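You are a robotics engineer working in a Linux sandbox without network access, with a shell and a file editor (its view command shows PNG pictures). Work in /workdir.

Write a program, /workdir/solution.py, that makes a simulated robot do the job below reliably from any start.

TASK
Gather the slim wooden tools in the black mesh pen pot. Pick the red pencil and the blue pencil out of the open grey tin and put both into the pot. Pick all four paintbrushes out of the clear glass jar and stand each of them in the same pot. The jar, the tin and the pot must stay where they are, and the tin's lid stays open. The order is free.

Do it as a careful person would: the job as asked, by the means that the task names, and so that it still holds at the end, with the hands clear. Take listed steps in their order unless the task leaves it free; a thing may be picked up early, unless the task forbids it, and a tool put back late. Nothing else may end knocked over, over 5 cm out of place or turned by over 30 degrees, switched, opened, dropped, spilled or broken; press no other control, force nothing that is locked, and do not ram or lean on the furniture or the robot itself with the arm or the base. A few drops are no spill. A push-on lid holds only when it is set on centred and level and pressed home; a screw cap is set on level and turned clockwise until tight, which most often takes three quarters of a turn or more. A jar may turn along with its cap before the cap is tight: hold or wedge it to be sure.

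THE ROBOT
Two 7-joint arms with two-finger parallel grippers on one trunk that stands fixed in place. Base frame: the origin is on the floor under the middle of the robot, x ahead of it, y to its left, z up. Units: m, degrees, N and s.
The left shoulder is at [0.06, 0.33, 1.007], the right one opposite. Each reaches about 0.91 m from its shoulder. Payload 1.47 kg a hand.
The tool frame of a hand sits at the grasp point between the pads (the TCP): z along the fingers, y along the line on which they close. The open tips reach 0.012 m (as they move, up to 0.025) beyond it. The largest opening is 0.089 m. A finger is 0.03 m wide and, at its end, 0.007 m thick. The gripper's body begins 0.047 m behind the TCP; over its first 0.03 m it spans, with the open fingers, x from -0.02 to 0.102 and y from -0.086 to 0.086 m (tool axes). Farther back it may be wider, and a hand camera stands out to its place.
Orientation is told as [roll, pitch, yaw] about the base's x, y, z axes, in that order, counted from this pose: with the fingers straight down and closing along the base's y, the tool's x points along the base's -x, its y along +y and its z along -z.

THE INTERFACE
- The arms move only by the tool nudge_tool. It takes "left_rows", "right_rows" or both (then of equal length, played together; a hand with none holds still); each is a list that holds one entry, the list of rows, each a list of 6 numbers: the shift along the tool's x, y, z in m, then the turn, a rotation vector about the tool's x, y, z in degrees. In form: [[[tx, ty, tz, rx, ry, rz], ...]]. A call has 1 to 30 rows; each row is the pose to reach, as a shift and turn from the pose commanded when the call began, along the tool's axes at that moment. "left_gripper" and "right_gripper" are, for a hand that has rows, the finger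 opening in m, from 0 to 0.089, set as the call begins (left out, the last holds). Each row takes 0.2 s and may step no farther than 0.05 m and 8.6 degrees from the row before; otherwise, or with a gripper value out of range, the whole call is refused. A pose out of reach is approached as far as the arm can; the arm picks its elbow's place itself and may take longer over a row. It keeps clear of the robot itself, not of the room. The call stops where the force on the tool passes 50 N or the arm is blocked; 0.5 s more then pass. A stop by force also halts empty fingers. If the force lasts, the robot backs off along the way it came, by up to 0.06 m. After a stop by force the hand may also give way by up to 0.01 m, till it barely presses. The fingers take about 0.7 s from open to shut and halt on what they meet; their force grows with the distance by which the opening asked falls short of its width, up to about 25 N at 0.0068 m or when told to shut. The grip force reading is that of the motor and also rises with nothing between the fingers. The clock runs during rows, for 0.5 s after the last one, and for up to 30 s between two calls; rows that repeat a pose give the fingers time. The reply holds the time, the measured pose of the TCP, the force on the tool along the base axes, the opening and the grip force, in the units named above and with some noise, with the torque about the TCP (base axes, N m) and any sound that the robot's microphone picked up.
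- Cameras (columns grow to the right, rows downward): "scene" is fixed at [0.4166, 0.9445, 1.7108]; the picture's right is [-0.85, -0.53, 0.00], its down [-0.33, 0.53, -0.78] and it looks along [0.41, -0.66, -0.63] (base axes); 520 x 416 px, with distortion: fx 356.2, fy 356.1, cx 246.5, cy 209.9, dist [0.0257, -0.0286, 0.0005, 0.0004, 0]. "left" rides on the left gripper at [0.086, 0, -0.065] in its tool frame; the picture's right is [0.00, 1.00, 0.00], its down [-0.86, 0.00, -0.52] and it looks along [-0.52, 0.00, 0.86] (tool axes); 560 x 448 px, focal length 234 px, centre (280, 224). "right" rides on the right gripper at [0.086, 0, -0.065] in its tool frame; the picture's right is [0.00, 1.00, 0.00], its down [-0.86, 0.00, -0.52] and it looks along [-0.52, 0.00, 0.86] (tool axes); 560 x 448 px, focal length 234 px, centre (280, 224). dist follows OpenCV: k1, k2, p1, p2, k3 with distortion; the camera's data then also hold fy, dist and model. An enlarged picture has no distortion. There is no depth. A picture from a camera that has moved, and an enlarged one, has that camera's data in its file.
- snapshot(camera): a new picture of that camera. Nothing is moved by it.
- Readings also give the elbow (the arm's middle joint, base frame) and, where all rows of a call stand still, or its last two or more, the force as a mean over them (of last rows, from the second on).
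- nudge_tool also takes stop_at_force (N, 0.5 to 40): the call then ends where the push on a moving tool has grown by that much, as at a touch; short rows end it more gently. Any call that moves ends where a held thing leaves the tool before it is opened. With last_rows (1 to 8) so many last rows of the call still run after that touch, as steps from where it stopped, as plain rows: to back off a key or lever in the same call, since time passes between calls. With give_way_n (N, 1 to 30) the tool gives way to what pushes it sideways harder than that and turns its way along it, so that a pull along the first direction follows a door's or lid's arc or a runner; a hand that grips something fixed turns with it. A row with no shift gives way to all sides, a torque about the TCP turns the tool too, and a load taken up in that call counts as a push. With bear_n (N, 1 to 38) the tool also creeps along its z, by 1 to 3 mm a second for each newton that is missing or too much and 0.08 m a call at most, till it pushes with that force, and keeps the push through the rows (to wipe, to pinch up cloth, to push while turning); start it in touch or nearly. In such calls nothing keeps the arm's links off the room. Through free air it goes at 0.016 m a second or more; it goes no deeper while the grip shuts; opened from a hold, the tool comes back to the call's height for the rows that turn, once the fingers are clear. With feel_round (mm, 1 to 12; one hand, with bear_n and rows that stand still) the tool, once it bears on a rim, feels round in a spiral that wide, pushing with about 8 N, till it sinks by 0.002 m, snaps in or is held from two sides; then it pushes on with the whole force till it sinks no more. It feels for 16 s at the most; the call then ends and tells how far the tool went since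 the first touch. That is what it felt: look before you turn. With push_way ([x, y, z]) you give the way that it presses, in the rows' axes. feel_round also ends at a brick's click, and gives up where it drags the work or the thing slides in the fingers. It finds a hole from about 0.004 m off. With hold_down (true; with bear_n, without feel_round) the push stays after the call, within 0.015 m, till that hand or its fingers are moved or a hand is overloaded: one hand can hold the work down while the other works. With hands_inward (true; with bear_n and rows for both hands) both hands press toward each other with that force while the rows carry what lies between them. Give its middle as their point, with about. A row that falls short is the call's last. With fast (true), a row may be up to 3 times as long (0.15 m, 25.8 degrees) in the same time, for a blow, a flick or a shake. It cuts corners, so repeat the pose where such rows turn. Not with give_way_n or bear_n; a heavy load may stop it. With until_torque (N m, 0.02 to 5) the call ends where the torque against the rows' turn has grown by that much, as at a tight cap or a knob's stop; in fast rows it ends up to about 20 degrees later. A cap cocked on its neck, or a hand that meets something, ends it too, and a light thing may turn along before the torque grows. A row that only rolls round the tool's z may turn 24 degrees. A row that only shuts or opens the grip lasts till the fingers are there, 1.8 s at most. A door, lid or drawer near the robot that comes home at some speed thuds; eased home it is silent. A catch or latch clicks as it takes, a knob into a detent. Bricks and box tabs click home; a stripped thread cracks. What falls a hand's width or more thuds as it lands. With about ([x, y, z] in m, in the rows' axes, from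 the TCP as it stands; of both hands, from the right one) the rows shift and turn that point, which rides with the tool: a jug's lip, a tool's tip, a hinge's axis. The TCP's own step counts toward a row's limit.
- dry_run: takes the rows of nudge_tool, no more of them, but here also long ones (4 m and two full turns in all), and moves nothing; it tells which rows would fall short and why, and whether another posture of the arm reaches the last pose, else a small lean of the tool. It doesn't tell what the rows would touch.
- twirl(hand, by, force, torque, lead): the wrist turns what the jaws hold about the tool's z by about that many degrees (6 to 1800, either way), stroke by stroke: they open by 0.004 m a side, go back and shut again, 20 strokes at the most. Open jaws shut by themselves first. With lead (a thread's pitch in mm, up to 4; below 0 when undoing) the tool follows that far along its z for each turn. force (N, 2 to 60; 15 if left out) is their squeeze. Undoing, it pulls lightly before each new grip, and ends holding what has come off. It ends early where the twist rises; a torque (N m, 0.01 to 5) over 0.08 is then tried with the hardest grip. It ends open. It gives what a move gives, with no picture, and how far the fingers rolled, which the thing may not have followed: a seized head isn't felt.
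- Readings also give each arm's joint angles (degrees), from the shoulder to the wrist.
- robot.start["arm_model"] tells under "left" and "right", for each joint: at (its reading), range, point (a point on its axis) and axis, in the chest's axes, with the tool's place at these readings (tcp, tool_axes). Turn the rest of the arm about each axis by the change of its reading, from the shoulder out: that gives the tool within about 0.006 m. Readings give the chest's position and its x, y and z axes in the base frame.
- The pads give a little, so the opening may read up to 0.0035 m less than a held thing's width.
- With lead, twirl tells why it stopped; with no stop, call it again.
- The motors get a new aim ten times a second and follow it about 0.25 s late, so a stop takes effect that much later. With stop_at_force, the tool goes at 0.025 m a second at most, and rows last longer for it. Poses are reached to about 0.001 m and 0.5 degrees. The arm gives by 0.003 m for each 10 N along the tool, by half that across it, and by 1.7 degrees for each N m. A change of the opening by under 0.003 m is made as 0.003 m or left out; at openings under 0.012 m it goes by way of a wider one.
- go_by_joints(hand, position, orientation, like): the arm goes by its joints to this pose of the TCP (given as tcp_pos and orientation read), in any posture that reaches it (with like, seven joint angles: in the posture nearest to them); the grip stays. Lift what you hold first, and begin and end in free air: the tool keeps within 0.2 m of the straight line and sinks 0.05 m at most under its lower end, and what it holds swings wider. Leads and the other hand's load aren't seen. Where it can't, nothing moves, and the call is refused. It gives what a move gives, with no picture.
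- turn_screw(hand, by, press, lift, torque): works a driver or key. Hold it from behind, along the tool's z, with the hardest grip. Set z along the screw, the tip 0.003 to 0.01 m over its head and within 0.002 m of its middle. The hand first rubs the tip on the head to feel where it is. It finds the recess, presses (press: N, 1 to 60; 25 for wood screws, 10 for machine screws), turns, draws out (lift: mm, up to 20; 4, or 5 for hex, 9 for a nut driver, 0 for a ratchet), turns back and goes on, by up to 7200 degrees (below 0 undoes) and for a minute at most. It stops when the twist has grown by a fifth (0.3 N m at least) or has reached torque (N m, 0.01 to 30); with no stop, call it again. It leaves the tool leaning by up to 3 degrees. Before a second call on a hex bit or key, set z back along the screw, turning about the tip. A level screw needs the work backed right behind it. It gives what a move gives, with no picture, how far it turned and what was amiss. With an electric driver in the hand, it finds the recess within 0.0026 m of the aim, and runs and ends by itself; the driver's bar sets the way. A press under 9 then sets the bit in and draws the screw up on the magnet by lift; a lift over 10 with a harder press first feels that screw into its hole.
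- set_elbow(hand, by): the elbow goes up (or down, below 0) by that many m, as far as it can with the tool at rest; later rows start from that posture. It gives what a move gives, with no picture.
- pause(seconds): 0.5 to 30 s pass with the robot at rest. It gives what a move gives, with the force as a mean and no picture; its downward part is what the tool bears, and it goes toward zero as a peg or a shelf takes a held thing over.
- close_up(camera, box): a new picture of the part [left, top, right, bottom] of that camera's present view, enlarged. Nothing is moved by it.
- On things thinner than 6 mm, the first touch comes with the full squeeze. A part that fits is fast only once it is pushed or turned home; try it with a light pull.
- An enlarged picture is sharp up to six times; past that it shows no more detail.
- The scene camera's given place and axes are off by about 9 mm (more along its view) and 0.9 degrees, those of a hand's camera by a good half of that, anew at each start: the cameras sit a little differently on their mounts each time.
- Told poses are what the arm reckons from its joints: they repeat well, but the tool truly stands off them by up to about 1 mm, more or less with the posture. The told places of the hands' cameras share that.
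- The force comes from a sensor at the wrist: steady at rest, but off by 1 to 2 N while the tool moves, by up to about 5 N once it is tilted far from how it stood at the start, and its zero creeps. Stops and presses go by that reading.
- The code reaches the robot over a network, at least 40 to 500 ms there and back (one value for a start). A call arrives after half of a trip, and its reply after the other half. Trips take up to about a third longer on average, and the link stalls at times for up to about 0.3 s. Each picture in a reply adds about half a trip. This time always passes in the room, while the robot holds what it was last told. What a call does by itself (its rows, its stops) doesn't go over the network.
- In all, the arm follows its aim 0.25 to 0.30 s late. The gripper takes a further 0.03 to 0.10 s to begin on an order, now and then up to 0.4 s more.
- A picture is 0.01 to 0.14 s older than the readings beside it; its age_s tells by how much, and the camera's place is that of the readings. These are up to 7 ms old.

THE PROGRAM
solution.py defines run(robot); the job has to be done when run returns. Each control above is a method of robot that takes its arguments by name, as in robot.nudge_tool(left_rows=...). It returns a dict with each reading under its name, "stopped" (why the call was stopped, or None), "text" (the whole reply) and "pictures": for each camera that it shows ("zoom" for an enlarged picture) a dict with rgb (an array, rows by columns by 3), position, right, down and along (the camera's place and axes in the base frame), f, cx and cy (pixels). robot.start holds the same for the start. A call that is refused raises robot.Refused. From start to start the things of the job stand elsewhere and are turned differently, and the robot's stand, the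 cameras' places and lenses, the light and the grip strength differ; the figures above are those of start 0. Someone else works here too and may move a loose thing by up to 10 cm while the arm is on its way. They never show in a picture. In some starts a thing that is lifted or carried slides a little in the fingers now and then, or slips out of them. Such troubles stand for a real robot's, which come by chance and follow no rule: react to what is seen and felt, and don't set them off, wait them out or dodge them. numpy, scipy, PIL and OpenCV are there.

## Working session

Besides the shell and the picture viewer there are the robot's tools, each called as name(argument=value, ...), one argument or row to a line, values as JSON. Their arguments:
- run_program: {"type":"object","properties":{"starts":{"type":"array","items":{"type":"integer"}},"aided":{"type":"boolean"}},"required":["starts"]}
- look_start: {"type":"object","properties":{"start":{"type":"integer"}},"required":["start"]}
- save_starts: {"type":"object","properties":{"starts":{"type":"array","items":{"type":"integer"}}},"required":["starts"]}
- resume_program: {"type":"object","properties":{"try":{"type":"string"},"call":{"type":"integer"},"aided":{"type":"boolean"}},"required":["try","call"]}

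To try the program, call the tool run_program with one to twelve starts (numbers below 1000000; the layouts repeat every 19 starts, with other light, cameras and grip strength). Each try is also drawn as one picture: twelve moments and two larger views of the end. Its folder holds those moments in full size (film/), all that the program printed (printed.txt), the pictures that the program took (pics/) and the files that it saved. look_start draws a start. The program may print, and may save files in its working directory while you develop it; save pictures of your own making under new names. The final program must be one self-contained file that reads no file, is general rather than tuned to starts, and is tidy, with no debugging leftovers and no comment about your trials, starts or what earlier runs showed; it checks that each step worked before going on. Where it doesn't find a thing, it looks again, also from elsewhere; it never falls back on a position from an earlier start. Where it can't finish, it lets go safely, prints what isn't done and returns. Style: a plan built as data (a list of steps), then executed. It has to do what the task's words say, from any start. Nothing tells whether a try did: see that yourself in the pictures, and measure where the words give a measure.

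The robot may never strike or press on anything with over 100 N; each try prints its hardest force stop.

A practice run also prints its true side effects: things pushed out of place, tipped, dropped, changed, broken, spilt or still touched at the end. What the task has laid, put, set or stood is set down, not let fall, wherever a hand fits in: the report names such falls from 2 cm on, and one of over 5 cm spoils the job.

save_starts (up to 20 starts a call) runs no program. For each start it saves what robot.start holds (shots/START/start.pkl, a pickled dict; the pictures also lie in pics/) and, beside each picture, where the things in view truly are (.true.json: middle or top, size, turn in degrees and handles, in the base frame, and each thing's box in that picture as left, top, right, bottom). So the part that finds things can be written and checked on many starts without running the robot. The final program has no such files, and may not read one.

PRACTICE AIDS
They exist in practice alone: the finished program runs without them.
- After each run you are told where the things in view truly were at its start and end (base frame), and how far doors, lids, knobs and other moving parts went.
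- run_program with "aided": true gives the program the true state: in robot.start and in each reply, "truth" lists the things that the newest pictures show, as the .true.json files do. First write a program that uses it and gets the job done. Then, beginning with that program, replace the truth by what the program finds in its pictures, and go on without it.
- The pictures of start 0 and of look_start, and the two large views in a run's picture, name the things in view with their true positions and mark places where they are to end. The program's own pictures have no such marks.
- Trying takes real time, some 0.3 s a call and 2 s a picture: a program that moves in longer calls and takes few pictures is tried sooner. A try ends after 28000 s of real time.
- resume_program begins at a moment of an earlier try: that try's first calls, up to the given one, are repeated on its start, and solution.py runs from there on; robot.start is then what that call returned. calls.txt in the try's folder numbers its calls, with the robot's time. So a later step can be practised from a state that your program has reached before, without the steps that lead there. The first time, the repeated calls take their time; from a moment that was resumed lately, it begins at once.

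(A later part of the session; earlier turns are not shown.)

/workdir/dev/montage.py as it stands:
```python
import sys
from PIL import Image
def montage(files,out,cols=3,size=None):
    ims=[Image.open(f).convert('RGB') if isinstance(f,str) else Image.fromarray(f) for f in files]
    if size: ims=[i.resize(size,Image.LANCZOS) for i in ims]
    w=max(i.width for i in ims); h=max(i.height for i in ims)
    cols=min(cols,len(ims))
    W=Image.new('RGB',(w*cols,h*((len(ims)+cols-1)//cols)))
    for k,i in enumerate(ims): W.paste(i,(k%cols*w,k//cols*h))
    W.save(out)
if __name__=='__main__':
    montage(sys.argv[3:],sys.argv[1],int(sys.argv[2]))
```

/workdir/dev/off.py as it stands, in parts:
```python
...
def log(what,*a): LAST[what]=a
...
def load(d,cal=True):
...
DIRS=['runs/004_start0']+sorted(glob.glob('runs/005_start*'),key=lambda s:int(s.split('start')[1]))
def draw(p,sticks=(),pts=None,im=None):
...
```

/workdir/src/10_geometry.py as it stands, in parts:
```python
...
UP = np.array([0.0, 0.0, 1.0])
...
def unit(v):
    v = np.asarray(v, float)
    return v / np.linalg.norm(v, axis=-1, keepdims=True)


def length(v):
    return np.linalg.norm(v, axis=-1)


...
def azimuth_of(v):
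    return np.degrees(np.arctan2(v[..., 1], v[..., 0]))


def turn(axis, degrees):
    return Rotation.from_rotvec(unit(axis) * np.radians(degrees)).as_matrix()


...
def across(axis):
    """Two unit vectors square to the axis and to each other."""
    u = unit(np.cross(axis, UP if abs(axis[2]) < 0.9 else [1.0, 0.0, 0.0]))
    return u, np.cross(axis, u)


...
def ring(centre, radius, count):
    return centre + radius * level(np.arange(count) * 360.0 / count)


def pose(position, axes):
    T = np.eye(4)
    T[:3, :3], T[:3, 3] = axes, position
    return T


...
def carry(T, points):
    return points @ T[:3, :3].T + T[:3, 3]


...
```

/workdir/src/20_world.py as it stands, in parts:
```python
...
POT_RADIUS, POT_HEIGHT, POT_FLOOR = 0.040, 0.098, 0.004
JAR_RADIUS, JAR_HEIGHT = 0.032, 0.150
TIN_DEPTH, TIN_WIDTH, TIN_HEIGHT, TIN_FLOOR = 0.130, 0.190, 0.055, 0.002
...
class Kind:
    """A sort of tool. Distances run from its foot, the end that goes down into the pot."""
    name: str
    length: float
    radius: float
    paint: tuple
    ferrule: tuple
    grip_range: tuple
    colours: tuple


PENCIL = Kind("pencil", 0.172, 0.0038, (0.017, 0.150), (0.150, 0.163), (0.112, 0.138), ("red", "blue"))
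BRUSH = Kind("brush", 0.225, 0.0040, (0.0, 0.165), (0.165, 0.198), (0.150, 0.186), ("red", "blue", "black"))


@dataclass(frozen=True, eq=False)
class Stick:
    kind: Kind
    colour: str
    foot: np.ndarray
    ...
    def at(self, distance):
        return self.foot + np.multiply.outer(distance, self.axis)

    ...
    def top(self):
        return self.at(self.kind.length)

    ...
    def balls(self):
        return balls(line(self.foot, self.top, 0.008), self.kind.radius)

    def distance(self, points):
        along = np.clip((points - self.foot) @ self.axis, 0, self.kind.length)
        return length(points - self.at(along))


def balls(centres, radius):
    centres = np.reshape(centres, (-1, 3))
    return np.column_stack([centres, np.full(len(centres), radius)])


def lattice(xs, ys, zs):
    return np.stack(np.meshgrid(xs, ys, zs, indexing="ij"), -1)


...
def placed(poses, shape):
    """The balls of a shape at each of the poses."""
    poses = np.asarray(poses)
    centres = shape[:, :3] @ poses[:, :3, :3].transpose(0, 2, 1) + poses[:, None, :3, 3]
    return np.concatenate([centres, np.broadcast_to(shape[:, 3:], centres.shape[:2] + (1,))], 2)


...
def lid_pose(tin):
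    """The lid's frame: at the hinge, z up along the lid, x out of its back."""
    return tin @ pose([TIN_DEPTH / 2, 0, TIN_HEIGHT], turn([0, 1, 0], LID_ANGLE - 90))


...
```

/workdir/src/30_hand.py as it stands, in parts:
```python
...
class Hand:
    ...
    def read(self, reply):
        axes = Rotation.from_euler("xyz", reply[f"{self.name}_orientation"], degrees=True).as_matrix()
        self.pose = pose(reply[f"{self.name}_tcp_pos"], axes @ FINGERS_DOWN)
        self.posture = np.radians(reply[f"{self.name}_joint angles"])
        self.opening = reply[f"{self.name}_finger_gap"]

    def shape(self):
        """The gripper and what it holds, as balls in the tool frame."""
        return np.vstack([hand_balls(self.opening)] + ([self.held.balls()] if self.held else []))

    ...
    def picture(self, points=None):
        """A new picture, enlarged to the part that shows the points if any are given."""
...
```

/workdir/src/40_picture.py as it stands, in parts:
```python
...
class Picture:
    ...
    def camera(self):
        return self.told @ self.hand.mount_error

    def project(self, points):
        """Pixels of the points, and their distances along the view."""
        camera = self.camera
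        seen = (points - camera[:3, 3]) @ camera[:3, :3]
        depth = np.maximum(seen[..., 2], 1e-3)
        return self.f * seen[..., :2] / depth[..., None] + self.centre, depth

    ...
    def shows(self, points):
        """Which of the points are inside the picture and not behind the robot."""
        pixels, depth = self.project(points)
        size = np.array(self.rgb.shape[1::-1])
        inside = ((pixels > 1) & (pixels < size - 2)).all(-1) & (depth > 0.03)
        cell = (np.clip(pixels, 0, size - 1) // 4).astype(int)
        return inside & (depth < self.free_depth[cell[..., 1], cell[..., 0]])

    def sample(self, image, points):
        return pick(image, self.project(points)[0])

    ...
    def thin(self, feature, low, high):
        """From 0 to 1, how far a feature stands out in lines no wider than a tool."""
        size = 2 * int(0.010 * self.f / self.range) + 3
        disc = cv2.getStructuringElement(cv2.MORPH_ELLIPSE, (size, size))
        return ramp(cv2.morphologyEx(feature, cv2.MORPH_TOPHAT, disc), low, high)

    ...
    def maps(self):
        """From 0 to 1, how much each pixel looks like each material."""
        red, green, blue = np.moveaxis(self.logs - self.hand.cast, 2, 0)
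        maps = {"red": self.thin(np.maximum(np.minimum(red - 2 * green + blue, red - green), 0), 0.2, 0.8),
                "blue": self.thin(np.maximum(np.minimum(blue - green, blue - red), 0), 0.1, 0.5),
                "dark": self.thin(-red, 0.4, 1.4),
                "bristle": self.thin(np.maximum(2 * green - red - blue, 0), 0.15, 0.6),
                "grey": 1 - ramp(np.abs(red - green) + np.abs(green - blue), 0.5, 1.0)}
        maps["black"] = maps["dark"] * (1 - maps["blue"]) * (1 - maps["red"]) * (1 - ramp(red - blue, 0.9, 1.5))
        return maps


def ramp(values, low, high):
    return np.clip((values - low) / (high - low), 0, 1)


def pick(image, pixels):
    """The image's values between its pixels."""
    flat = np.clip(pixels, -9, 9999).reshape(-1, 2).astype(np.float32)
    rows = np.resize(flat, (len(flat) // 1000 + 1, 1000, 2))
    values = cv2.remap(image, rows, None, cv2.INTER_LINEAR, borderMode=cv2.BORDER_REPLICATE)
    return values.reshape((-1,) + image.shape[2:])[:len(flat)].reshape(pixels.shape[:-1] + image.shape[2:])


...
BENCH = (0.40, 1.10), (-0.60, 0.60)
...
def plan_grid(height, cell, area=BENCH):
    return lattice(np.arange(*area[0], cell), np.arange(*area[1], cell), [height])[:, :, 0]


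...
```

View /workdir/dev/m.png

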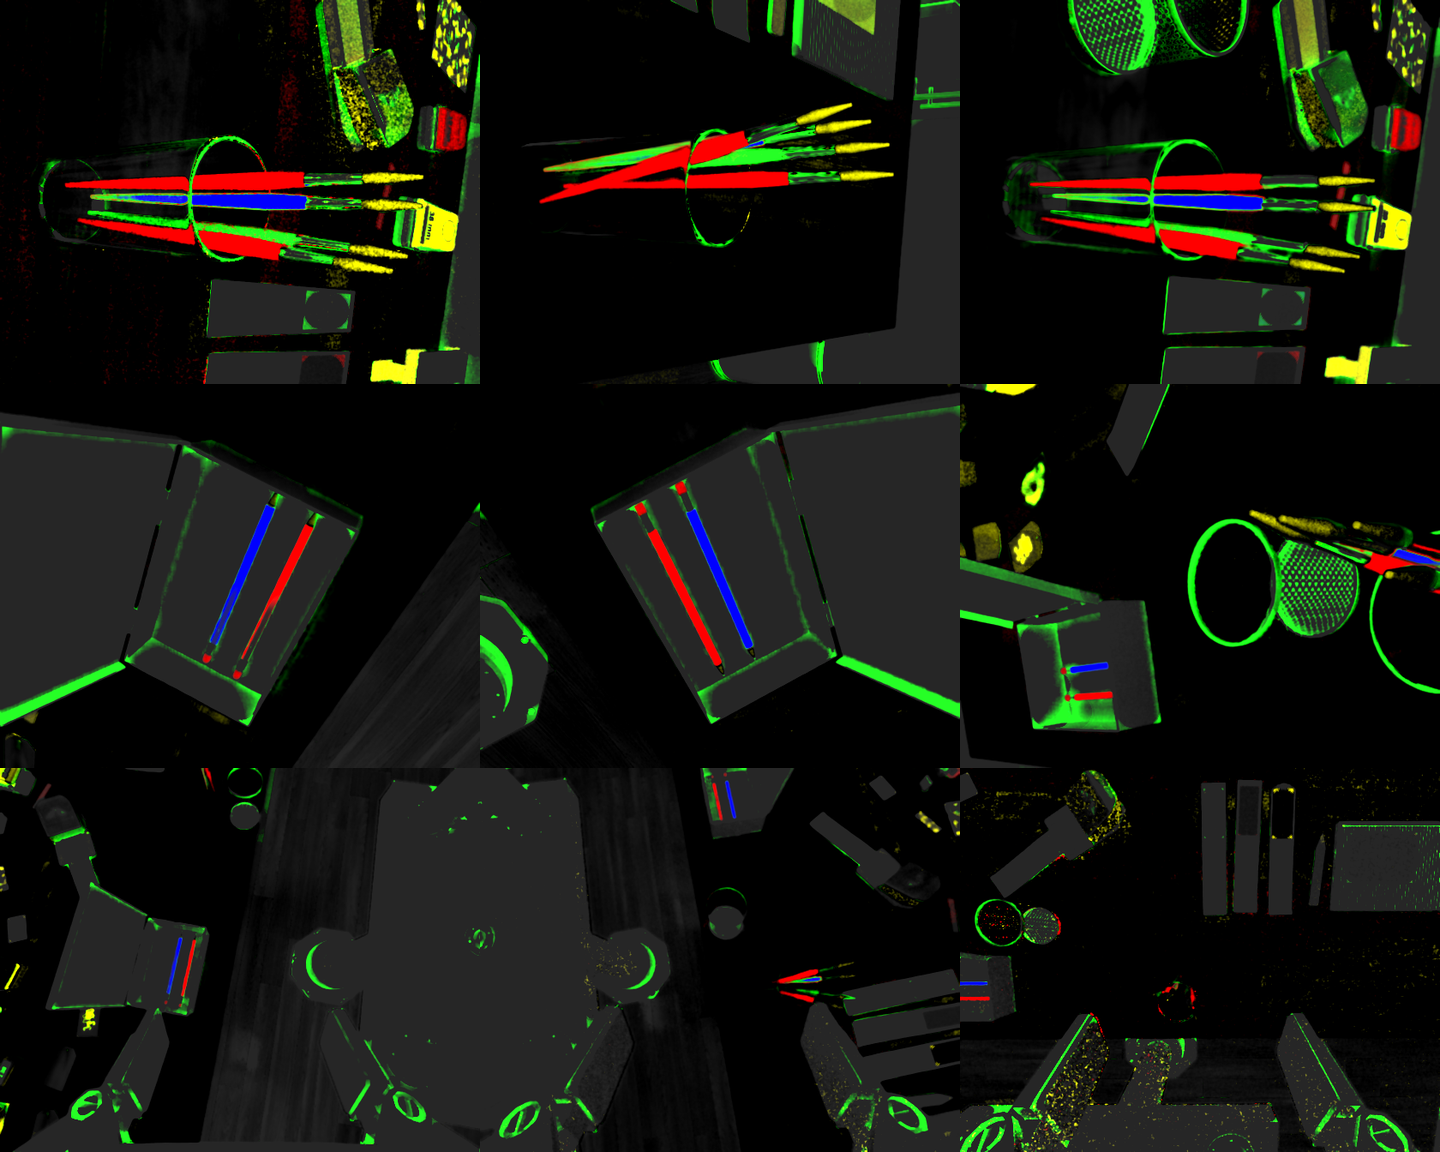

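```bash
cd /workdir; python3 - <<'EOF'
s=open('src/40_picture.py').read()
s=s.replace('''self.thin(np.maximum(np.minimum(blue - green, blue - red), 0), 0.1, 0.5)''','''self.thin(np.maximum(np.minimum(blue - green, blue - red + 0.6), -0.1), 0.18, 0.5)''')
s=s.replace('''        maps["black"] = maps["dark"] * (1 - maps["blue"]) * (1 - maps["red"]) * (1 - ramp(red - blue, 0.9, 1.5))
''','''        painted = cv2.dilate(np.maximum(maps["red"], maps["blue"]), np.ones((3, 3)))
        maps["black"] = maps["dark"] * (1 - painted) * (1 - ramp(red - blue, 0.9, 1.5))
''')
open('src/40_picture.py','w').write(s)
EOF
cat > src/50_find.py <<'EOF'
# ---------------------------------------------------------------- finding the pot, the jar and the tin

def climb(score, start, steps, halvings=4):
    """The parameters near the start that score best; score takes many sets at once."""
    best, steps = np.array(start, float), np.array(steps, float)
    moves = np.array(list(itertools.product((0, -1, 1), repeat=len(best))))
    for _ in range(6 * halvings):
        values = score(best + moves * steps)
        i = values.argmax()
        best = best + moves[i] * steps
        if i == 0:
            steps, halvings = steps / 2, halvings - 1
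            if halvings == 0:
                break
    return best, values[i]


def average(pictures, points, measure, least=1.0):
    """Mean of a measure over sets of points in all the pictures that show them.

    A set that is shown less than `least` times over counts as nothing for the rest."""
    shown = np.array([p.shows(points) for p in pictures])
    total = (np.array([measure(p) for p in pictures]) * shown).sum((0, -1))
    return total / np.maximum(shown.sum((0, -1)), least * points.shape[-2])


def rim_score(pictures, bases, radius, height, margin):
    """How well a dark ring shows at the top of a vessel standing on each base."""
    inner, rim, outer = (bases[:, None] + ring(UP * height, r, 32) for r in radius + np.array([-margin, 0, margin]))

    def ridge(p):
        dark = p.maps["dark"]
        return p.sample(dark, rim) - (p.sample(dark, inner) + p.sample(dark, outer)) / 2
    return average(pictures, rim, ridge)


def pot_score(pictures, bases):
    bottom = bases[:, None] + np.vstack([ring(UP * POT_FLOOR, r, 8) for r in (0.015, 0.032)])
    plain = average(pictures, bottom, lambda p: p.sample(p.maps["grey"], bottom))
    return rim_score(pictures, bases, POT_RADIUS - 0.0015, POT_HEIGHT - 0.002, 0.007) * (0.4 + 0.6 * plain)


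def jar_score(pictures, bases):
    return rim_score(pictures, bases, JAR_RADIUS - 0.0015, JAR_HEIGHT - 0.001, 0.005)


def around(centre, reach):
    return (centre[0] - reach, centre[0] + reach), (centre[1] - reach, centre[1] + reach)


def find_vessel(pictures, score, table, area, cell):
    """The base of the round vessel that scores best in the area, and its score."""
    bases = plan_grid(table, cell, area).reshape(-1, 3)
    values = np.concatenate([score(pictures, part) for part in np.array_split(bases, len(bases) // 4000 + 1)])
    lift = np.array([[1.0, 0, 0], [0, 1.0, 0]])
    base, value = climb(lambda xy: score(pictures, xy @ lift + UP * table), bases[values.argmax(), :2], [cell / 2] * 2, 3)
    return np.r_[base, table], value


def find_bunch(pictures, table):
    """Roughly where coloured handles stand at the height of the jar's upper half, and how clearly."""
    layers = []
    for height in np.arange(0.07, 0.16, 0.01):
        points = plan_grid(table + height, 0.004)[:, :, None]
        layers.append(sum(average(pictures, points, lambda p: p.sample(p.maps[colour], points), 3) ** 2
                          for colour in ("red", "blue")))
    votes = ndimage.gaussian_filter(np.mean(layers, 0), 3)
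    return plan_grid(table, 0.004)[np.unravel_index(votes.argmax(), votes.shape)], votes.max()


def tin_poses(values, table):
    poses = np.tile(np.eye(4), (len(values), 1, 1))
    poses[:, :3, :3] = Rotation.from_euler("z", values[:, 2:], degrees=True).as_matrix()
    poses[:, :2, 3], poses[:, 2, 3] = values[:, :2], table
    return poses


def rectangle(depth, width):
    return lattice([-depth / 2, depth / 2], [-width / 2, width / 2], [0.0]).reshape(4, 3)[[0, 1, 3, 2, 0]]


def tin_edges():
    """Points on the rim and on the lid's outline, and the edges' directions there."""
    rim = rectangle(TIN_DEPTH, TIN_WIDTH)
    lid = carry(lid_pose(np.eye(4)), rim[:, ::-1] + [0, 0, TIN_DEPTH / 2])
    pairs = [pair for outline in (rim + UP * TIN_HEIGHT, lid) for pair in zip(outline, outline[1:])]
    return (np.vstack([np.linspace(a, b, 12)[1:-1] for a, b in pairs]),
            np.vstack([np.tile(unit(b - a), (10, 1)) for a, b in pairs]))


def sideways(picture, points, directions):
    """Pixels of points on lines, and the picture's step for one metre across those lines."""
    pixels, depth = picture.project(points)
    run = picture.project(points + 0.005 * directions)[0] - pixels
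    return pixels, unit(run[..., ::-1] * [1, -1] + 1e-9) * (picture.f / depth)[..., None]


def tin_edge_score(pictures, poses, blur):
    points, directions = tin_edges()
    points, directions = placed(poses, balls(points, 0))[..., :3], directions @ poses[:, :3, :3].transpose(0, 2, 1)

    def contrast(p):
        pixels, step = sideways(p, points, directions)
        left, middle, right = (pick(p.logs, pixels + k * blur * step) for k in (-1, 0, 1))
        return np.tanh(length(left - middle)) + np.tanh(length(right - middle)) + np.tanh(length(left - right))
    return average(pictures, points, contrast) / 3


def tin_bulk_score(pictures, poses):
    """Grey on the tin's rim and lid, and no grey around its open sides."""
    edges = tin_edges()[0]
    rim, lid = edges[:40:3], edges[40::3]
    body = np.vstack([part + 0.15 * (part.mean(0) - part) for part in (rim, lid)])
    beside = np.vstack([edges[:20:2], edges[30:40:2]]) * [1.4, 1.3, 1]
    body, beside = (placed(poses, balls(points, 0))[..., :3] for points in (body, beside))
    return (average(pictures, body, lambda p: p.sample(p.maps["grey"], body))
            - 0.5 * average(pictures, beside, lambda p: p.sample(p.maps["grey"], beside)))


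def refine_tin(pictures, tin, reach):
    """The tin's pose near the given one that fits its edges best, and its score."""
    table, values = tin[2, 3], np.r_[tin[:2, 3], azimuth_of(tin[:3, 0])]
    near = values + lattice(*[np.linspace(-r, r, 7) for r in (reach, reach, 400 * reach)]).reshape(-1, 3)
    values = near[tin_edge_score(pictures, tin_poses(near, table), reach / 3).argmax()]
    for blur in (0.003, 0.0015):
        values, score = climb(lambda v: tin_edge_score(pictures, tin_poses(v, table), blur), values, [blur, blur, 1], 3)
    return tin_poses(values[None], table)[0], score


def find_tin(pictures, table):
    """The tin's pose anywhere on the bench, and its score."""
    spots = plan_grid(table + TIN_HEIGHT, 0.02).reshape(-1, 1, 3)
    patches = spots + ring(0 * UP, 0.04, 8)
    spots = spots[average(pictures, patches, lambda p: p.sample(p.maps["grey"], patches), 2) > 0.75, 0, :2]
    if not len(spots):
        return None, 0.0
    values = np.array([[*spot, yaw] for spot in spots for yaw in range(-180, 180, 15)])
    bulk = np.concatenate([tin_bulk_score(pictures, tin_poses(part, table))
                           for part in np.array_split(values, len(values) // 3000 + 1)])
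    found = []
    for start in values[np.argsort(-bulk)[:3]]:
        rough, _ = climb(lambda v: tin_bulk_score(pictures, tin_poses(v, table)), start, [0.01, 0.01, 8], 2)
        tin, score = refine_tin(pictures, tin_poses(rough[None], table)[0], 0.015)
        found.append((tin, score * tin_bulk_score(pictures, tin[None])[0]))
    return max(found, key=lambda pair: pair[1])
EOF
cat > dev/t_f.py <<'EOF'
exec(open('/workdir/dev/off.py').read())
ims=[]
mm=lambda v:np.round(1000*np.asarray(v),1)
for k,d in enumerate(DIRS):
    hands,pics,tr,table=load(d); t0=time.time()
    S=[p for p in pics if p.tag=='survey']; G=lambda t:[p for p in pics if p.tag==t]
    pot,ps=find_vessel(S,pot_score,table,BENCH,0.005); t1=time.time()
    pot2,ps2=find_vessel(G('pot'),pot_score,table,around(pot,0.03),0.003)
    b,bs=find_bunch(S,table); t2=time.time()
    jt=tr['art brush'][0,:2]-[0.006,-0.02]
    jar,js=find_vessel(G('jar'),jar_score,table,around(b,0.05),0.002); t3=time.time()
    tin,ts=find_tin(S,table); t4=time.time()
    tin2,ts2=refine_tin(G('tin'),tin,0.009)
    tt=tr['pencil'][-1,:2]
    print(d[-7:],'pot',mm(pot[:2]-tr['pen pot'][0]),'%.2f'%ps,mm(pot2[:2]-tr['pen pot'][0]),'%.2f'%ps2,'| bunch',mm(b[:2]-jt),'%.3f'%bs,'jar',mm(jar[:2]-jt),'%.2f'%js,'| tin',mm(tin[:2,3]-tt),'%.1f %.2f'%(azimuth_of(tin[:3,0]),ts),mm(tin2[:2,3]-tt),'%.1f %.2f'%(azimuth_of(tin2[:3,0]),ts2),'t',np.round(np.diff([t0,t1,t2,t3,t4]),1))
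    if k==3:
        ims=[draw(p,pts=carry(tin2,tin_edges()[0])) for p in G('tin')]+[draw(G('pot')[0],pts=ring(pot2+UP*(POT_HEIGHT-.002),POT_RADIUS-.0015,60))]
montage(ims,'dev/m.png',3)
EOF
python3 dev/t_f.py
```

```text
_start0 pot [-0.2  1.4] 0.17 [-0.2 -0.1] 0.52 | bunch [17.  8.] 0.139 jar [ 1.3 -1.2] 0.40 | tin [-3.9 -1.1] -0.2 0.43 [-2.4  0.4] 0.2 0.72 t [2.  1.3 0.5 0.5]
_start1 pot [-1.  -5.5] 0.20 [-1.  -2.1] 0.57 | bunch [15.  6.] 0.098 jar [-0.7 -1.2] 0.47 | tin [-5.7 -5. ] 0.0 0.41 [-0.1 -2.7] 0.2 0.67 t [1.6 1.3 0.5 0.4]
_start2 pot [ 0.4 -1. ] 0.35 [ 0.4 -0.6] 0.62 | bunch [15.  8.] 0.108 jar [ 0.3 -0.2] 0.41 | tin [-1.6 -2.7] -0.2 0.43 [ 2.1 -1.2] 0.2 0.68 t [1.6 1.3 0.4 0.4]
_start3 pot [-0.7 -0.9] 0.35 [ 0.4 -0.1] 0.44 | bunch [17. 10.] 0.146 jar [-0.7  0.3] 0.52 | tin [-2.4 -0.7] -0.2 0.46 [-1.6  0.4] 0.3 0.72 t [1.6 1.3 0.5 0.4]
_start4 pot [ 0.4 -0.4] 0.43 [-0.4 -1.9] 0.66 | bunch [13. 10.] 0.096 jar [0.  0.3] 0.47 | tin [-0.9 -1.5] 0.0 0.42 [-0.9 -0.7] 0.1 0.72 t [1.6 1.3 0.5 0.4]
_start5 pot [-0.9  0.3] 0.40 [-1.2 -0.9] 0.57 | bunch [15. 10.] 0.101 jar [-0.5  1. ] 0.47 | tin [-4.2 -2.6] -0.2 0.47 [ 0.3 -1.5] 0.0 0.67 t [1.7 1.3 0.5 0.4]
_start6 pot [ 0.3 -0.4] 0.41 [-0.9 -1.5] 0.63 | bunch [17.  8.] 0.078 jar [-0.2  0.3] 0.56 | tin [-2.7 -2.2] -0.2 0.42 [-2.7 -0.4] -0.4 0.68 t [1.7 1.3 0.5 0.4]
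_start7 pot [-0.4  0.6] 0.33 [-1.5 -0.9] 0.45 | bunch [17. 10.] 0.076 jar [-0.2  0.3] 0.43 | tin [-4.2  0. ] -0.5 0.50 [-2.4  2.3] -0.2 0.73 t [1.7 1.3 0.5 0.4]
_start8 pot [-0.2 -1. ] 0.50 [ 0.9 -0.2] 0.55 | bunch [13.  6.] 0.104 jar [ 1.3 -0.7] 0.50 | tin [-2.4 -0.7] -0.8 0.47 [-0.1  0.4] -0.0 0.74 t [1.6 1.3 0.5 0.4]
_start9 pot [0.  0.5] 0.20 [-0.7 -1.4] 0.52 | bunch [17. 10.] 0.132 jar [0.  0.5] 0.49 | tin [-4.4 -0.7] -0.2 0.45 [-2.9  0. ] -0.4 0.65 t [1.6 1.4 0.5 0.4]
start10 pot [-0.7 -0.5] 0.44 [ 0.4 -0.5] 0.51 | bunch [15.  6.] 0.113 jar [-0.2  0.5] 0.41 | tin [-3.5  0.4] -0.2 0.44 [-1.2  0.8] 0.2 0.69 t [1.7 1.3 0.5 0.5]
start13 pot [-0.1  0.6] 0.35 [-0.5 -2. ] 0.67 | bunch [15.  8.] 0.111 jar [0.3 0.3] 0.53 | tin [-2.4 -1.1] 0.2 0.43 [-0.9  0. ] -0.0 0.74 t [1.6 1.3 0.5 0.4]
start14 pot [-2.2 -1. ] 0.33 [-0.4 -2.1] 0.50 | bunch [17.  8.] 0.112 jar [-0.2 -0.2] 0.49 | tin [-4.  -0.7] -0.2 0.41 [-1.7 -0.4] 0.8 0.66 t [1.7 1.4 0.5 0.5]
```

View /workdir/dev/m.png

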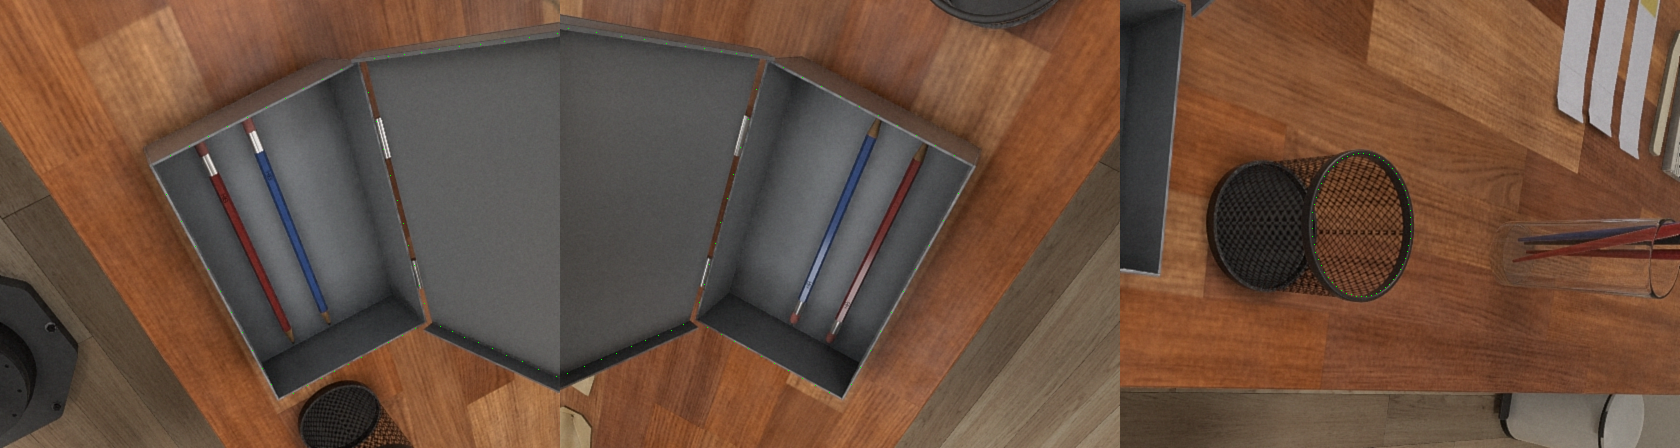

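```bash
cd /workdir; cat > dev/t_tin.py <<'EOF'
exec(open('/workdir/dev/off.py').read())
D=[]
for d in DIRS:
    hands,pics,tr,table=load(d); D.append(([p for p in pics if p.tag=='tin' or (p.tag=='survey' and p.hand.name=='left')],np.r_[tr['pencil'][-1,:2],0.8]))
def sc(a,b):
    pts=np.linspace(a,b,14)[1:-1]; dr=np.tile(unit(np.subtract(b,a)),(12,1)); tot=[]
    for P,c in D:
        def con(p):
            px,st=sideways(p,pts+c,dr); l,m,r=(pick(p.logs,px+k*0.0012*st) for k in(-1,0,1))
            return np.tanh(length(l-m))+np.tanh(length(r-m))+np.tanh(length(l-r))
        tot.append(average(P,pts+c,con)/3)
    return np.mean(tot)
def scan(name,f,A,B,k=3):
    S=np.array([[sc(*f(a,b)) for b in B] for a in A])
    mx=(S==ndimage.maximum_filter(S,3)); idx=sorted(zip(*np.nonzero(mx)),key=lambda ij:-S[ij])[:k]
    print(name,[('%.4f %.4f %.2f'%(A[i],B[j],S[i,j])) for i,j in idx])
Z=np.arange(0.048,0.061,0.0015)
scan('front',lambda x,z:([x,-.09,z],[x,.09,z]),np.arange(-.071,-.059,.001),Z)
scan('back',lambda x,z:([x,-.09,z],[x,.09,z]),np.arange(.059,.071,.001),Z)
scan('side+',lambda y,z:([-.06,y,z],[.06,y,z]),np.arange(.089,.101,.001),Z)
scan('side-',lambda y,z:([-.06,-y,z],[.06,-y,z]),np.arange(.089,.101,.001),Z)
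Lp=pose([0.065,0,0.054],turn([0,1,0],15))
N=np.arange(-.016,.012,.002)
scan('lidtop',lambda n,u:carry(Lp,np.array([[n,-.09,u],[n,.09,u]])),N,np.arange(.126,.144,.002))
scan('lidside',lambda n,y:carry(Lp,np.array([[n,y,0.01],[n,y,.12]])),N,np.arange(.089,.103,.0015))
scan('lidside-',lambda n,y:carry(Lp,np.array([[n,-y,0.01],[n,-y,.12]])),N,np.arange(.089,.103,.0015))
EOF
python3 dev/t_tin.py
```

```text
front ['-0.0650 0.0570 0.49', '-0.0660 0.0600 0.49', '-0.0680 0.0525 0.46']
back ['0.0640 0.0510 0.44', '0.0630 0.0540 0.43', '0.0660 0.0570 0.42']
side+ ['0.0940 0.0540 0.58', '0.1010 0.0600 0.10']
side- ['0.0950 0.0525 0.50']
lidtop ['-0.0080 0.1340 0.68', '0.0020 0.1360 0.61', '0.0100 0.1420 0.15']
lidside ['-0.0080 0.0965 0.62', '0.0020 0.0980 0.47', '-0.0020 0.0950 0.45']
lidside- ['-0.0080 0.0965 0.53', '0.0020 0.0980 0.42']
```

```bash
cd /workdir; cat > src/55_sticks.py <<'EOF'
# ---------------------------------------------------------------- finding pencils and brushes

def paint_score(pictures, kind, colour, feet, axes):
    """How well a painted shaft shows on each line, from 0 to 1."""
    stations = np.linspace(kind.paint[0] + 0.004, kind.paint[1] - 0.004, 24)
    radius = np.interp(stations, *kind.profile)[:, None]
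    points = feet[:, None] + stations[:, None] * axes[:, None]
    total, weight = 0.0, 0.0
    for p in pictures:
        pixels, step = sideways(p, points, axes[:, None])
        edge = radius + 0.001 + 1.5 * p.range / p.f
        left, right, *inside = (pick(p.maps[colour], pixels + step * offset)
                                for offset in (-edge, edge, -0.6 * radius, 0.0, 0.6 * radius))
        ridge = np.mean(inside, 0) - 0.7 * np.maximum(left, right) - 0.15 * (left + right)
        side_on = length(np.cross(unit(points - p.camera[:3, 3]), axes[:, None]))
        share = p.shows(points) * side_on * radius[:, 0] / radius.sum()
        total, weight = total + (ridge * share).sum(1), weight + share.sum(1)
    return total / np.maximum(weight, 0.3 * min(len(pictures), 3))


def slide_into_place(pictures, stick, reach, either_way):
    """The stick moved along its own line to where its ends are seen, and how well they fit."""
    kind, cell = stick.kind, 0.001
    marks = np.arange(-reach - 0.02, kind.length + reach + 0.02, cell)
    points = stick.at(marks)[:, None]

    def profile(material):
        def ridge(p):
            pixels, step = sideways(p, points, stick.axis)
            left, middle, right = (pick(p.maps[material], pixels + step * k * 0.007) for k in (-1, 0, 1))
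            return middle - np.minimum(left, right) - 0.3
        return average(pictures, points, ridge, 0.5 * len(pictures))

    own = np.arange(-0.02, kind.length + 0.02, cell)
    painted = (own > kind.paint[0]) & (own < kind.paint[1])
    templates = [(profile(stick.colour), np.where(painted, np.interp(own, *kind.profile) / kind.radius, -1.0))]
    if kind.bristles:
        templates.append((profile("bristle"), np.where(own > kind.bristles, 2.0 * (own < kind.length - 0.004), -0.3)))
    fits = [sum(np.correlate(seen, template[::way], "valid") for seen, template in templates)
            for way in ((1, -1) if either_way else (1,))]
    way, shift = np.unravel_index(np.argmax(fits), np.shape(fits))
    end = stick.at(shift * cell - reach + way * kind.length)
    return replace(stick, foot=end, axis=stick.axis * (1 - 2 * way))


def fit_stick(pictures, stick, step=0.002, within=None, reach=0.02, either_way=False):
    """The stick near this one that the pictures show best, kept square to `within` if that is given."""
    for _ in range(2):
        stick = slide_into_place(pictures, stick, reach, either_way)
        ways = np.array(across(stick.axis) if within is None else [unit(np.cross(within, stick.axis))])
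        foot, span = stick.foot, stick.kind.paint[1]
        neck = stick.at(span)

        def lines(values):
            feet = foot + values[:, :len(ways)] @ ways
            return feet, unit(neck + values[:, len(ways):] @ ways - feet)
        best, score = climb(lambda v: paint_score(pictures, stick.kind, stick.colour, *lines(v)),
                            np.zeros(2 * len(ways)), np.full(2 * len(ways), step), 3)
        (foot,), (axis,) = lines(best[None])
        stick, step = replace(stick, foot=foot, axis=axis, score=score), 0.001
    return stick


def likely_lines(points, weights, count):
    """Lines through many of the points, as (a point, direction); the best first."""
    chance = np.random.default_rng(0)
    for _ in range(count):
        if len(points) < 12:
            return
        some = chance.permutation(len(points))[:1500]
        a, b = points[chance.choice(some, (2, 600))]
        apart = length(b - a) > 0.03
        if not apart.any():
            return
        a, ways = a[apart], unit((b - a)[apart])
        offsets = points[some] - a[:, None]
        along = np.einsum("lpi,li->lp", offsets, ways)
        near = ((offsets ** 2).sum(-1) - along ** 2 < 0.004 ** 2) & (np.abs(along) < 0.15)
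        best = (near @ weights[some]).argmax()
        members = points[some][near[best]]
        centre = members.mean(0)
        way = np.linalg.svd(members - centre, full_matrices=False)[2][0]
        yield centre, way
        rest = (length(np.cross(points - centre, way)) > 0.007) | (length(points - centre) > 0.15)
        points, weights = points[rest], weights[rest]


def find_sticks(pictures, space, kind, colours, count=3, within=None, least=0.35):
    """The sticks of this kind that pass through a cloud of points, the clearest first."""
    found, shown = [], np.array([p.shows(space) for p in pictures])
    for colour in colours:
        seen = np.array([p.sample(p.maps[colour], space) for p in pictures])
        votes = np.exp((np.log(seen + 0.1) * shown).sum(0) / np.maximum(shown.sum(0), 1))
        likely = (votes > 0.5) & (shown.sum(0) >= min(2, len(pictures)))
        for centre, way in likely_lines(space[likely], votes[likely], count):
            guess = Stick(kind, colour, centre - way * kind.length / 2, way)
            found.append(fit_stick(pictures, guess, 0.002, within, 0.09, True))
    return distinct([stick for stick in found if stick.score > least])


def distinct(sticks):
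    """The clearest of any sticks that lie in one place."""
    kept = []
    for stick in sorted(sticks, key=lambda s: -s.score):
        shaft = stick.at(np.linspace(*stick.kind.paint, 8))
        if all(np.median(other.distance(shaft)) > 0.004 for other in kept):
            kept.append(stick)
    return kept


def column(base, radius, low, high, cell=0.002):
    """Points that fill an upright cylinder."""
    span = np.arange(-radius, radius, cell)
    points = lattice(span, span, np.arange(low, high, 2 * cell)).reshape(-1, 3)
    return base + points[length(points[:, :2]) < radius]
EOF
python3 - <<'EOF'
s=open('src/20_world.py').read()
a=s.index('    paint: tuple'); b=s.index('@dataclass(frozen=True, eq=False)')
s=s[:a]+'''    paint: tuple
    profile: tuple
    bristles: float
    grip_range: tuple
    colours: tuple


PENCIL = Kind("pencil", 0.172, 0.0038, paint=(0.019, 0.153), profile=((0.0, 0.172), (0.0038, 0.0038)),
              bristles=None, grip_range=(0.112, 0.138), colours=("red", "blue"))
BRUSH = Kind("brush", 0.225, 0.0042, paint=(0.0, 0.165), profile=((0.0, 0.12, 0.165), (0.0015, 0.0045, 0.0036)),
             bristles=0.198, grip_range=(0.150, 0.186), colours=("red", "blue", "black"))


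'''+s[b:]
open('src/20_world.py','w').write(s)
EOF
cat > dev/t_s.py <<'EOF'
exec(open('/workdir/dev/off.py').read())
ims=[]
mm=lambda v:np.round(1000*np.asarray(v)).astype(int).tolist()
ALL=[]
for k,d in enumerate(DIRS):
    hands,pics,tr,table=load(d); t0=time.time()
    G=lambda t:[p for p in pics if p.tag==t]
    jt=np.r_[tr['art brush'][0,:2]-[0.006,-0.02],0.8]
    B=find_sticks(G('jar'),column(jt,0.055,0.02,0.19),BRUSH,BRUSH.colours,3,least=0.1); t1=time.time()
    tt=np.r_[tr['pencil'][-1,:2],table]
    P=find_sticks(G('tin'),plan_grid(table+0.006,0.001,around(tt,0.11)).reshape(-1,3),PENCIL,PENCIL.colours,2,within=UP,least=0.1)
    print(d[-7:],'%.1f %.1f'%(t1-t0,time.time()-t1),' '.join('%s %.2f %s%s'%(s.colour,s.score,mm(s.foot-jt),mm(s.at(.165)-jt)) for s in sorted(B,key=lambda s:s.top[1])),'\n        ',' '.join('%s %.2f %s %.1f'%(s.colour,s.score,mm(s.middle-tt),azimuth_of(s.axis)) for s in P))
    ALL.append(B)
    if k in(8,11): ims+=[draw(p,B) for p in G('jar')[1:]]
montage(ims,'dev/m.png',3)
EOF
python3 dev/t_s.py
```

```text
_start0 0.7 0.2 red 0.67 [6, -14, 12][8, -25, 177] black 0.52 [13, -8, 17][20, -18, 182] red 0.68 [-7, 7, 13][24, 14, 175] 
         blue 0.91 [-1, -5, 6] -89.9 red 0.85 [-34, -6, 6] -89.9
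_start1 0.7 0.2 red 0.74 [4, -15, 13][7, -25, 178] black 0.48 [15, -7, 16][19, -19, 180] red 0.69 [-8, 7, 13][23, 14, 175] red 0.24 [10, -6, 16][21, 17, 179] 
         blue 0.88 [-1, -8, 6] 90.2 red 0.84 [-35, -8, 6] 89.9
_start2 0.7 0.2 red 0.78 [5, -12, 13][8, -24, 177] black 0.54 [14, -5, 15][20, -17, 180] red 0.69 [-7, 10, 13][25, 15, 175] 
         blue 0.92 [1, -7, 6] -90.3 red 0.88 [-32, -6, 6] 89.7
_start3 0.7 0.2 red 0.80 [4, -13, 13][7, -25, 178] black 0.56 [11, -6, 17][20, -17, 181] blue 0.40 [12, 5, 13][24, 3, 177] red 0.77 [-7, 8, 12][23, 15, 174] 
         blue 0.94 [0, -6, 6] -90.1 red 0.88 [-34, -5, 6] 89.7
_start4 0.7 0.2 red 0.83 [4, -12, 13][9, -24, 177] black 0.59 [12, -6, 15][20, -17, 180] blue 0.42 [14, 6, 13][26, 2, 178] red 0.67 [-7, 10, 13][24, 15, 175] red 0.26 [10, -3, 16][21, 18, 179] 
         blue 0.94 [1, -5, 6] 90.1 red 0.92 [-33, -7, 6] -90.1
_start5 0.7 0.2 red 0.79 [3, -11, 13][8, -23, 177] black 0.55 [12, -5, 14][19, -16, 178] red 0.15 [12, 6, -2][22, 3, 163] red 0.76 [-8, 10, 13][24, 16, 175] 
         blue 0.89 [-1, -8, 6] -89.7 red 0.89 [-34, -6, 6] 90.1
_start6 0.7 0.2 red 0.80 [5, -12, 13][7, -24, 178] black 0.51 [14, -6, 13][19, -17, 178] red 0.77 [-7, 9, 13][23, 15, 175] 
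         blue 0.94 [0, -6, 6] 90.2 red 0.90 [-34, -6, 6] 90.0
_start7 0.8 0.2 red 0.77 [4, -13, 12][8, -24, 176] black 0.51 [13, -7, 13][21, -17, 178] blue 0.41 [13, 6, 13][27, 2, 177] red 0.71 [-7, 9, 11][25, 15, 173] red 0.23 [11, -4, 16][22, 17, 179] 
         blue 0.94 [-1, -4, 6] -90.1 red 0.94 [-34, -4, 6] 89.5
_start8 0.8 0.2 red 0.80 [5, -13, 12][9, -25, 176] black 0.53 [13, -6, 13][22, -17, 177] blue 0.44 [15, 5, 13][27, 2, 177] red 0.74 [-6, 9, 12][25, 15, 174] red 0.14 [9, -3, 9][29, 12, 172] 
         blue 0.96 [1, -6, 6] -89.9 red 0.94 [-33, -6, 6] -89.8
_start9 0.7 0.2 red 0.81 [4, -12, 12][8, -24, 177] black 0.48 [12, -7, 14][20, -16, 179] red 0.15 [9, -3, 9][28, 12, 172] red 0.73 [-7, 9, 13][24, 15, 175] 
         blue 0.88 [0, -5, 6] -90.2 red 0.85 [-34, -5, 6] 90.1
start10 0.7 0.2 red 0.81 [3, -12, 12][7, -24, 177] black 0.48 [12, -6, 13][20, -17, 177] blue 0.41 [13, 6, 13][26, 3, 177] red 0.19 [7, -3, 10][27, 11, 173] red 0.66 [-8, 9, 12][23, 15, 174] 
         blue 0.88 [0, -5, 6] -90.3 red 0.87 [-34, -4, 6] 89.6
start13 0.7 0.2 red 0.82 [4, -12, 12][9, -24, 177] black 0.60 [13, -6, 16][20, -17, 181] blue 0.42 [13, 6, 13][25, 3, 178] red 0.76 [-7, 9, 13][24, 16, 175] 
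         blue 0.94 [0, -4, 6] 89.8 red 0.90 [-34, -6, 6] -90.1
start14 0.7 0.2 red 0.80 [4, -13, 12][8, -24, 177] black 0.60 [12, -7, 16][20, -17, 181] red 0.72 [-7, 8, 12][24, 15, 174] red 0.30 [10, -4, 16][22, 17, 179] 
         blue 0.89 [-1, -4, 6] 90.1 red 0.84 [-35, -6, 6] -89.9
```

View /workdir/dev/m.png

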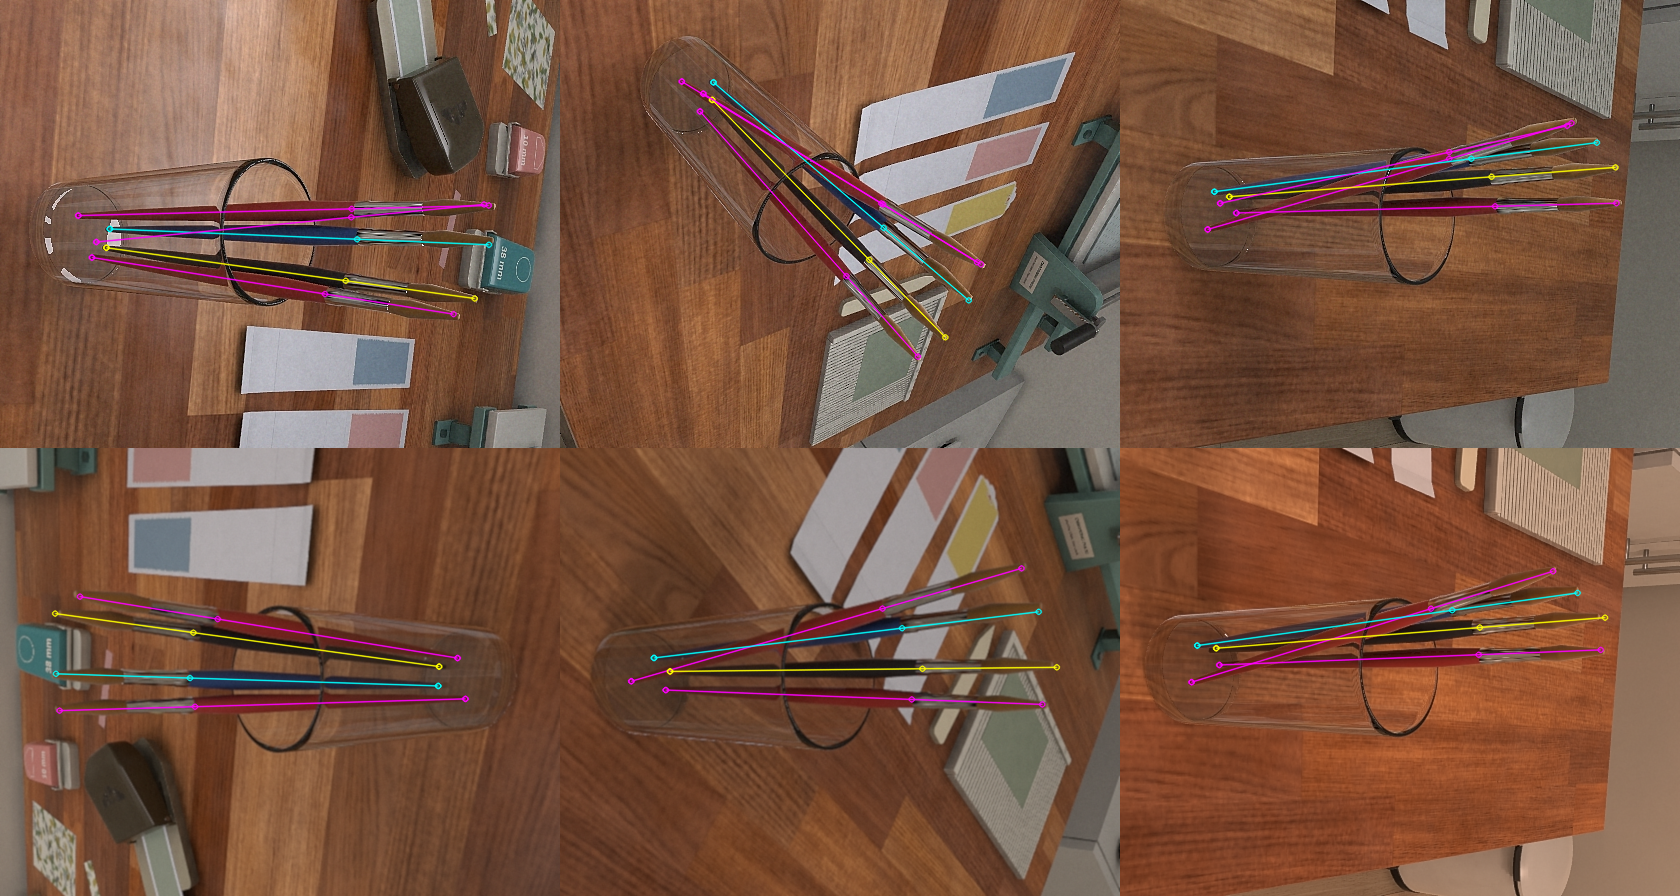

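```bash
cd /workdir; cat > dev/t_p.py <<'EOF'
exec(open('/workdir/dev/off.py').read())
def strip(p,s,lo,hi):
    t=np.arange(lo,hi,0.00025); pts=s.at(t); px,st=sideways(p,pts,s.axis)
    return pick(p.rgb,px[None]+st[None]*np.arange(-.008,.008,.00025)[:,None,None]).astype(float)
A=[];Bs=[]
for k,d in enumerate(DIRS):
    hands,pics,tr,table=load(d)
    G=lambda t:[p for p in pics if p.tag==t]
    jt=np.r_[tr['art brush'][0,:2]-[0.006,-0.02],0.8]
    B=find_sticks(G('jar'),column(jt,0.055,0.02,0.19),BRUSH,('red',),2)
    s=max(B,key=lambda s:s.top[1]); A.append([strip(G('jar')[1],s,-.02,.26)])
    s=min(B,key=lambda s:s.top[1]); A[-1].append(strip(G('jar')[3],s,-.02,.26))
    tt=np.r_[tr['pencil'][-1,:2],table]
    P=find_sticks(G('tin'),plan_grid(table+0.006,0.001,around(tt,0.11)).reshape(-1,3),PENCIL,('blue',),2,within=UP)
    s=P[0]
    if s.axis[1]>0: s=replace(s,foot=s.top,axis=-s.axis)
    A[-1]+=[strip(p,s,-.02,.26) for p in G('tin')]
im=np.vstack(np.mean(A,0)); im=(255*(im/255)**0.7).astype(np.uint8); im=np.vstack([np.full((16,im.shape[1],3),255,np.uint8),im])
for t in range(-20,260,10):
    u=int((t+20)*4); im[::4,u]=(0,255,0); cv2.putText(im,str(t),(u,11),0,0.35,(0,0,0))
cv2.imwrite('dev/m.png',cv2.resize(im[...,::-1],None,fx=1.4,fy=1.4))
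EOF
python3 dev/t_p.py
```

```text
(no output)
```

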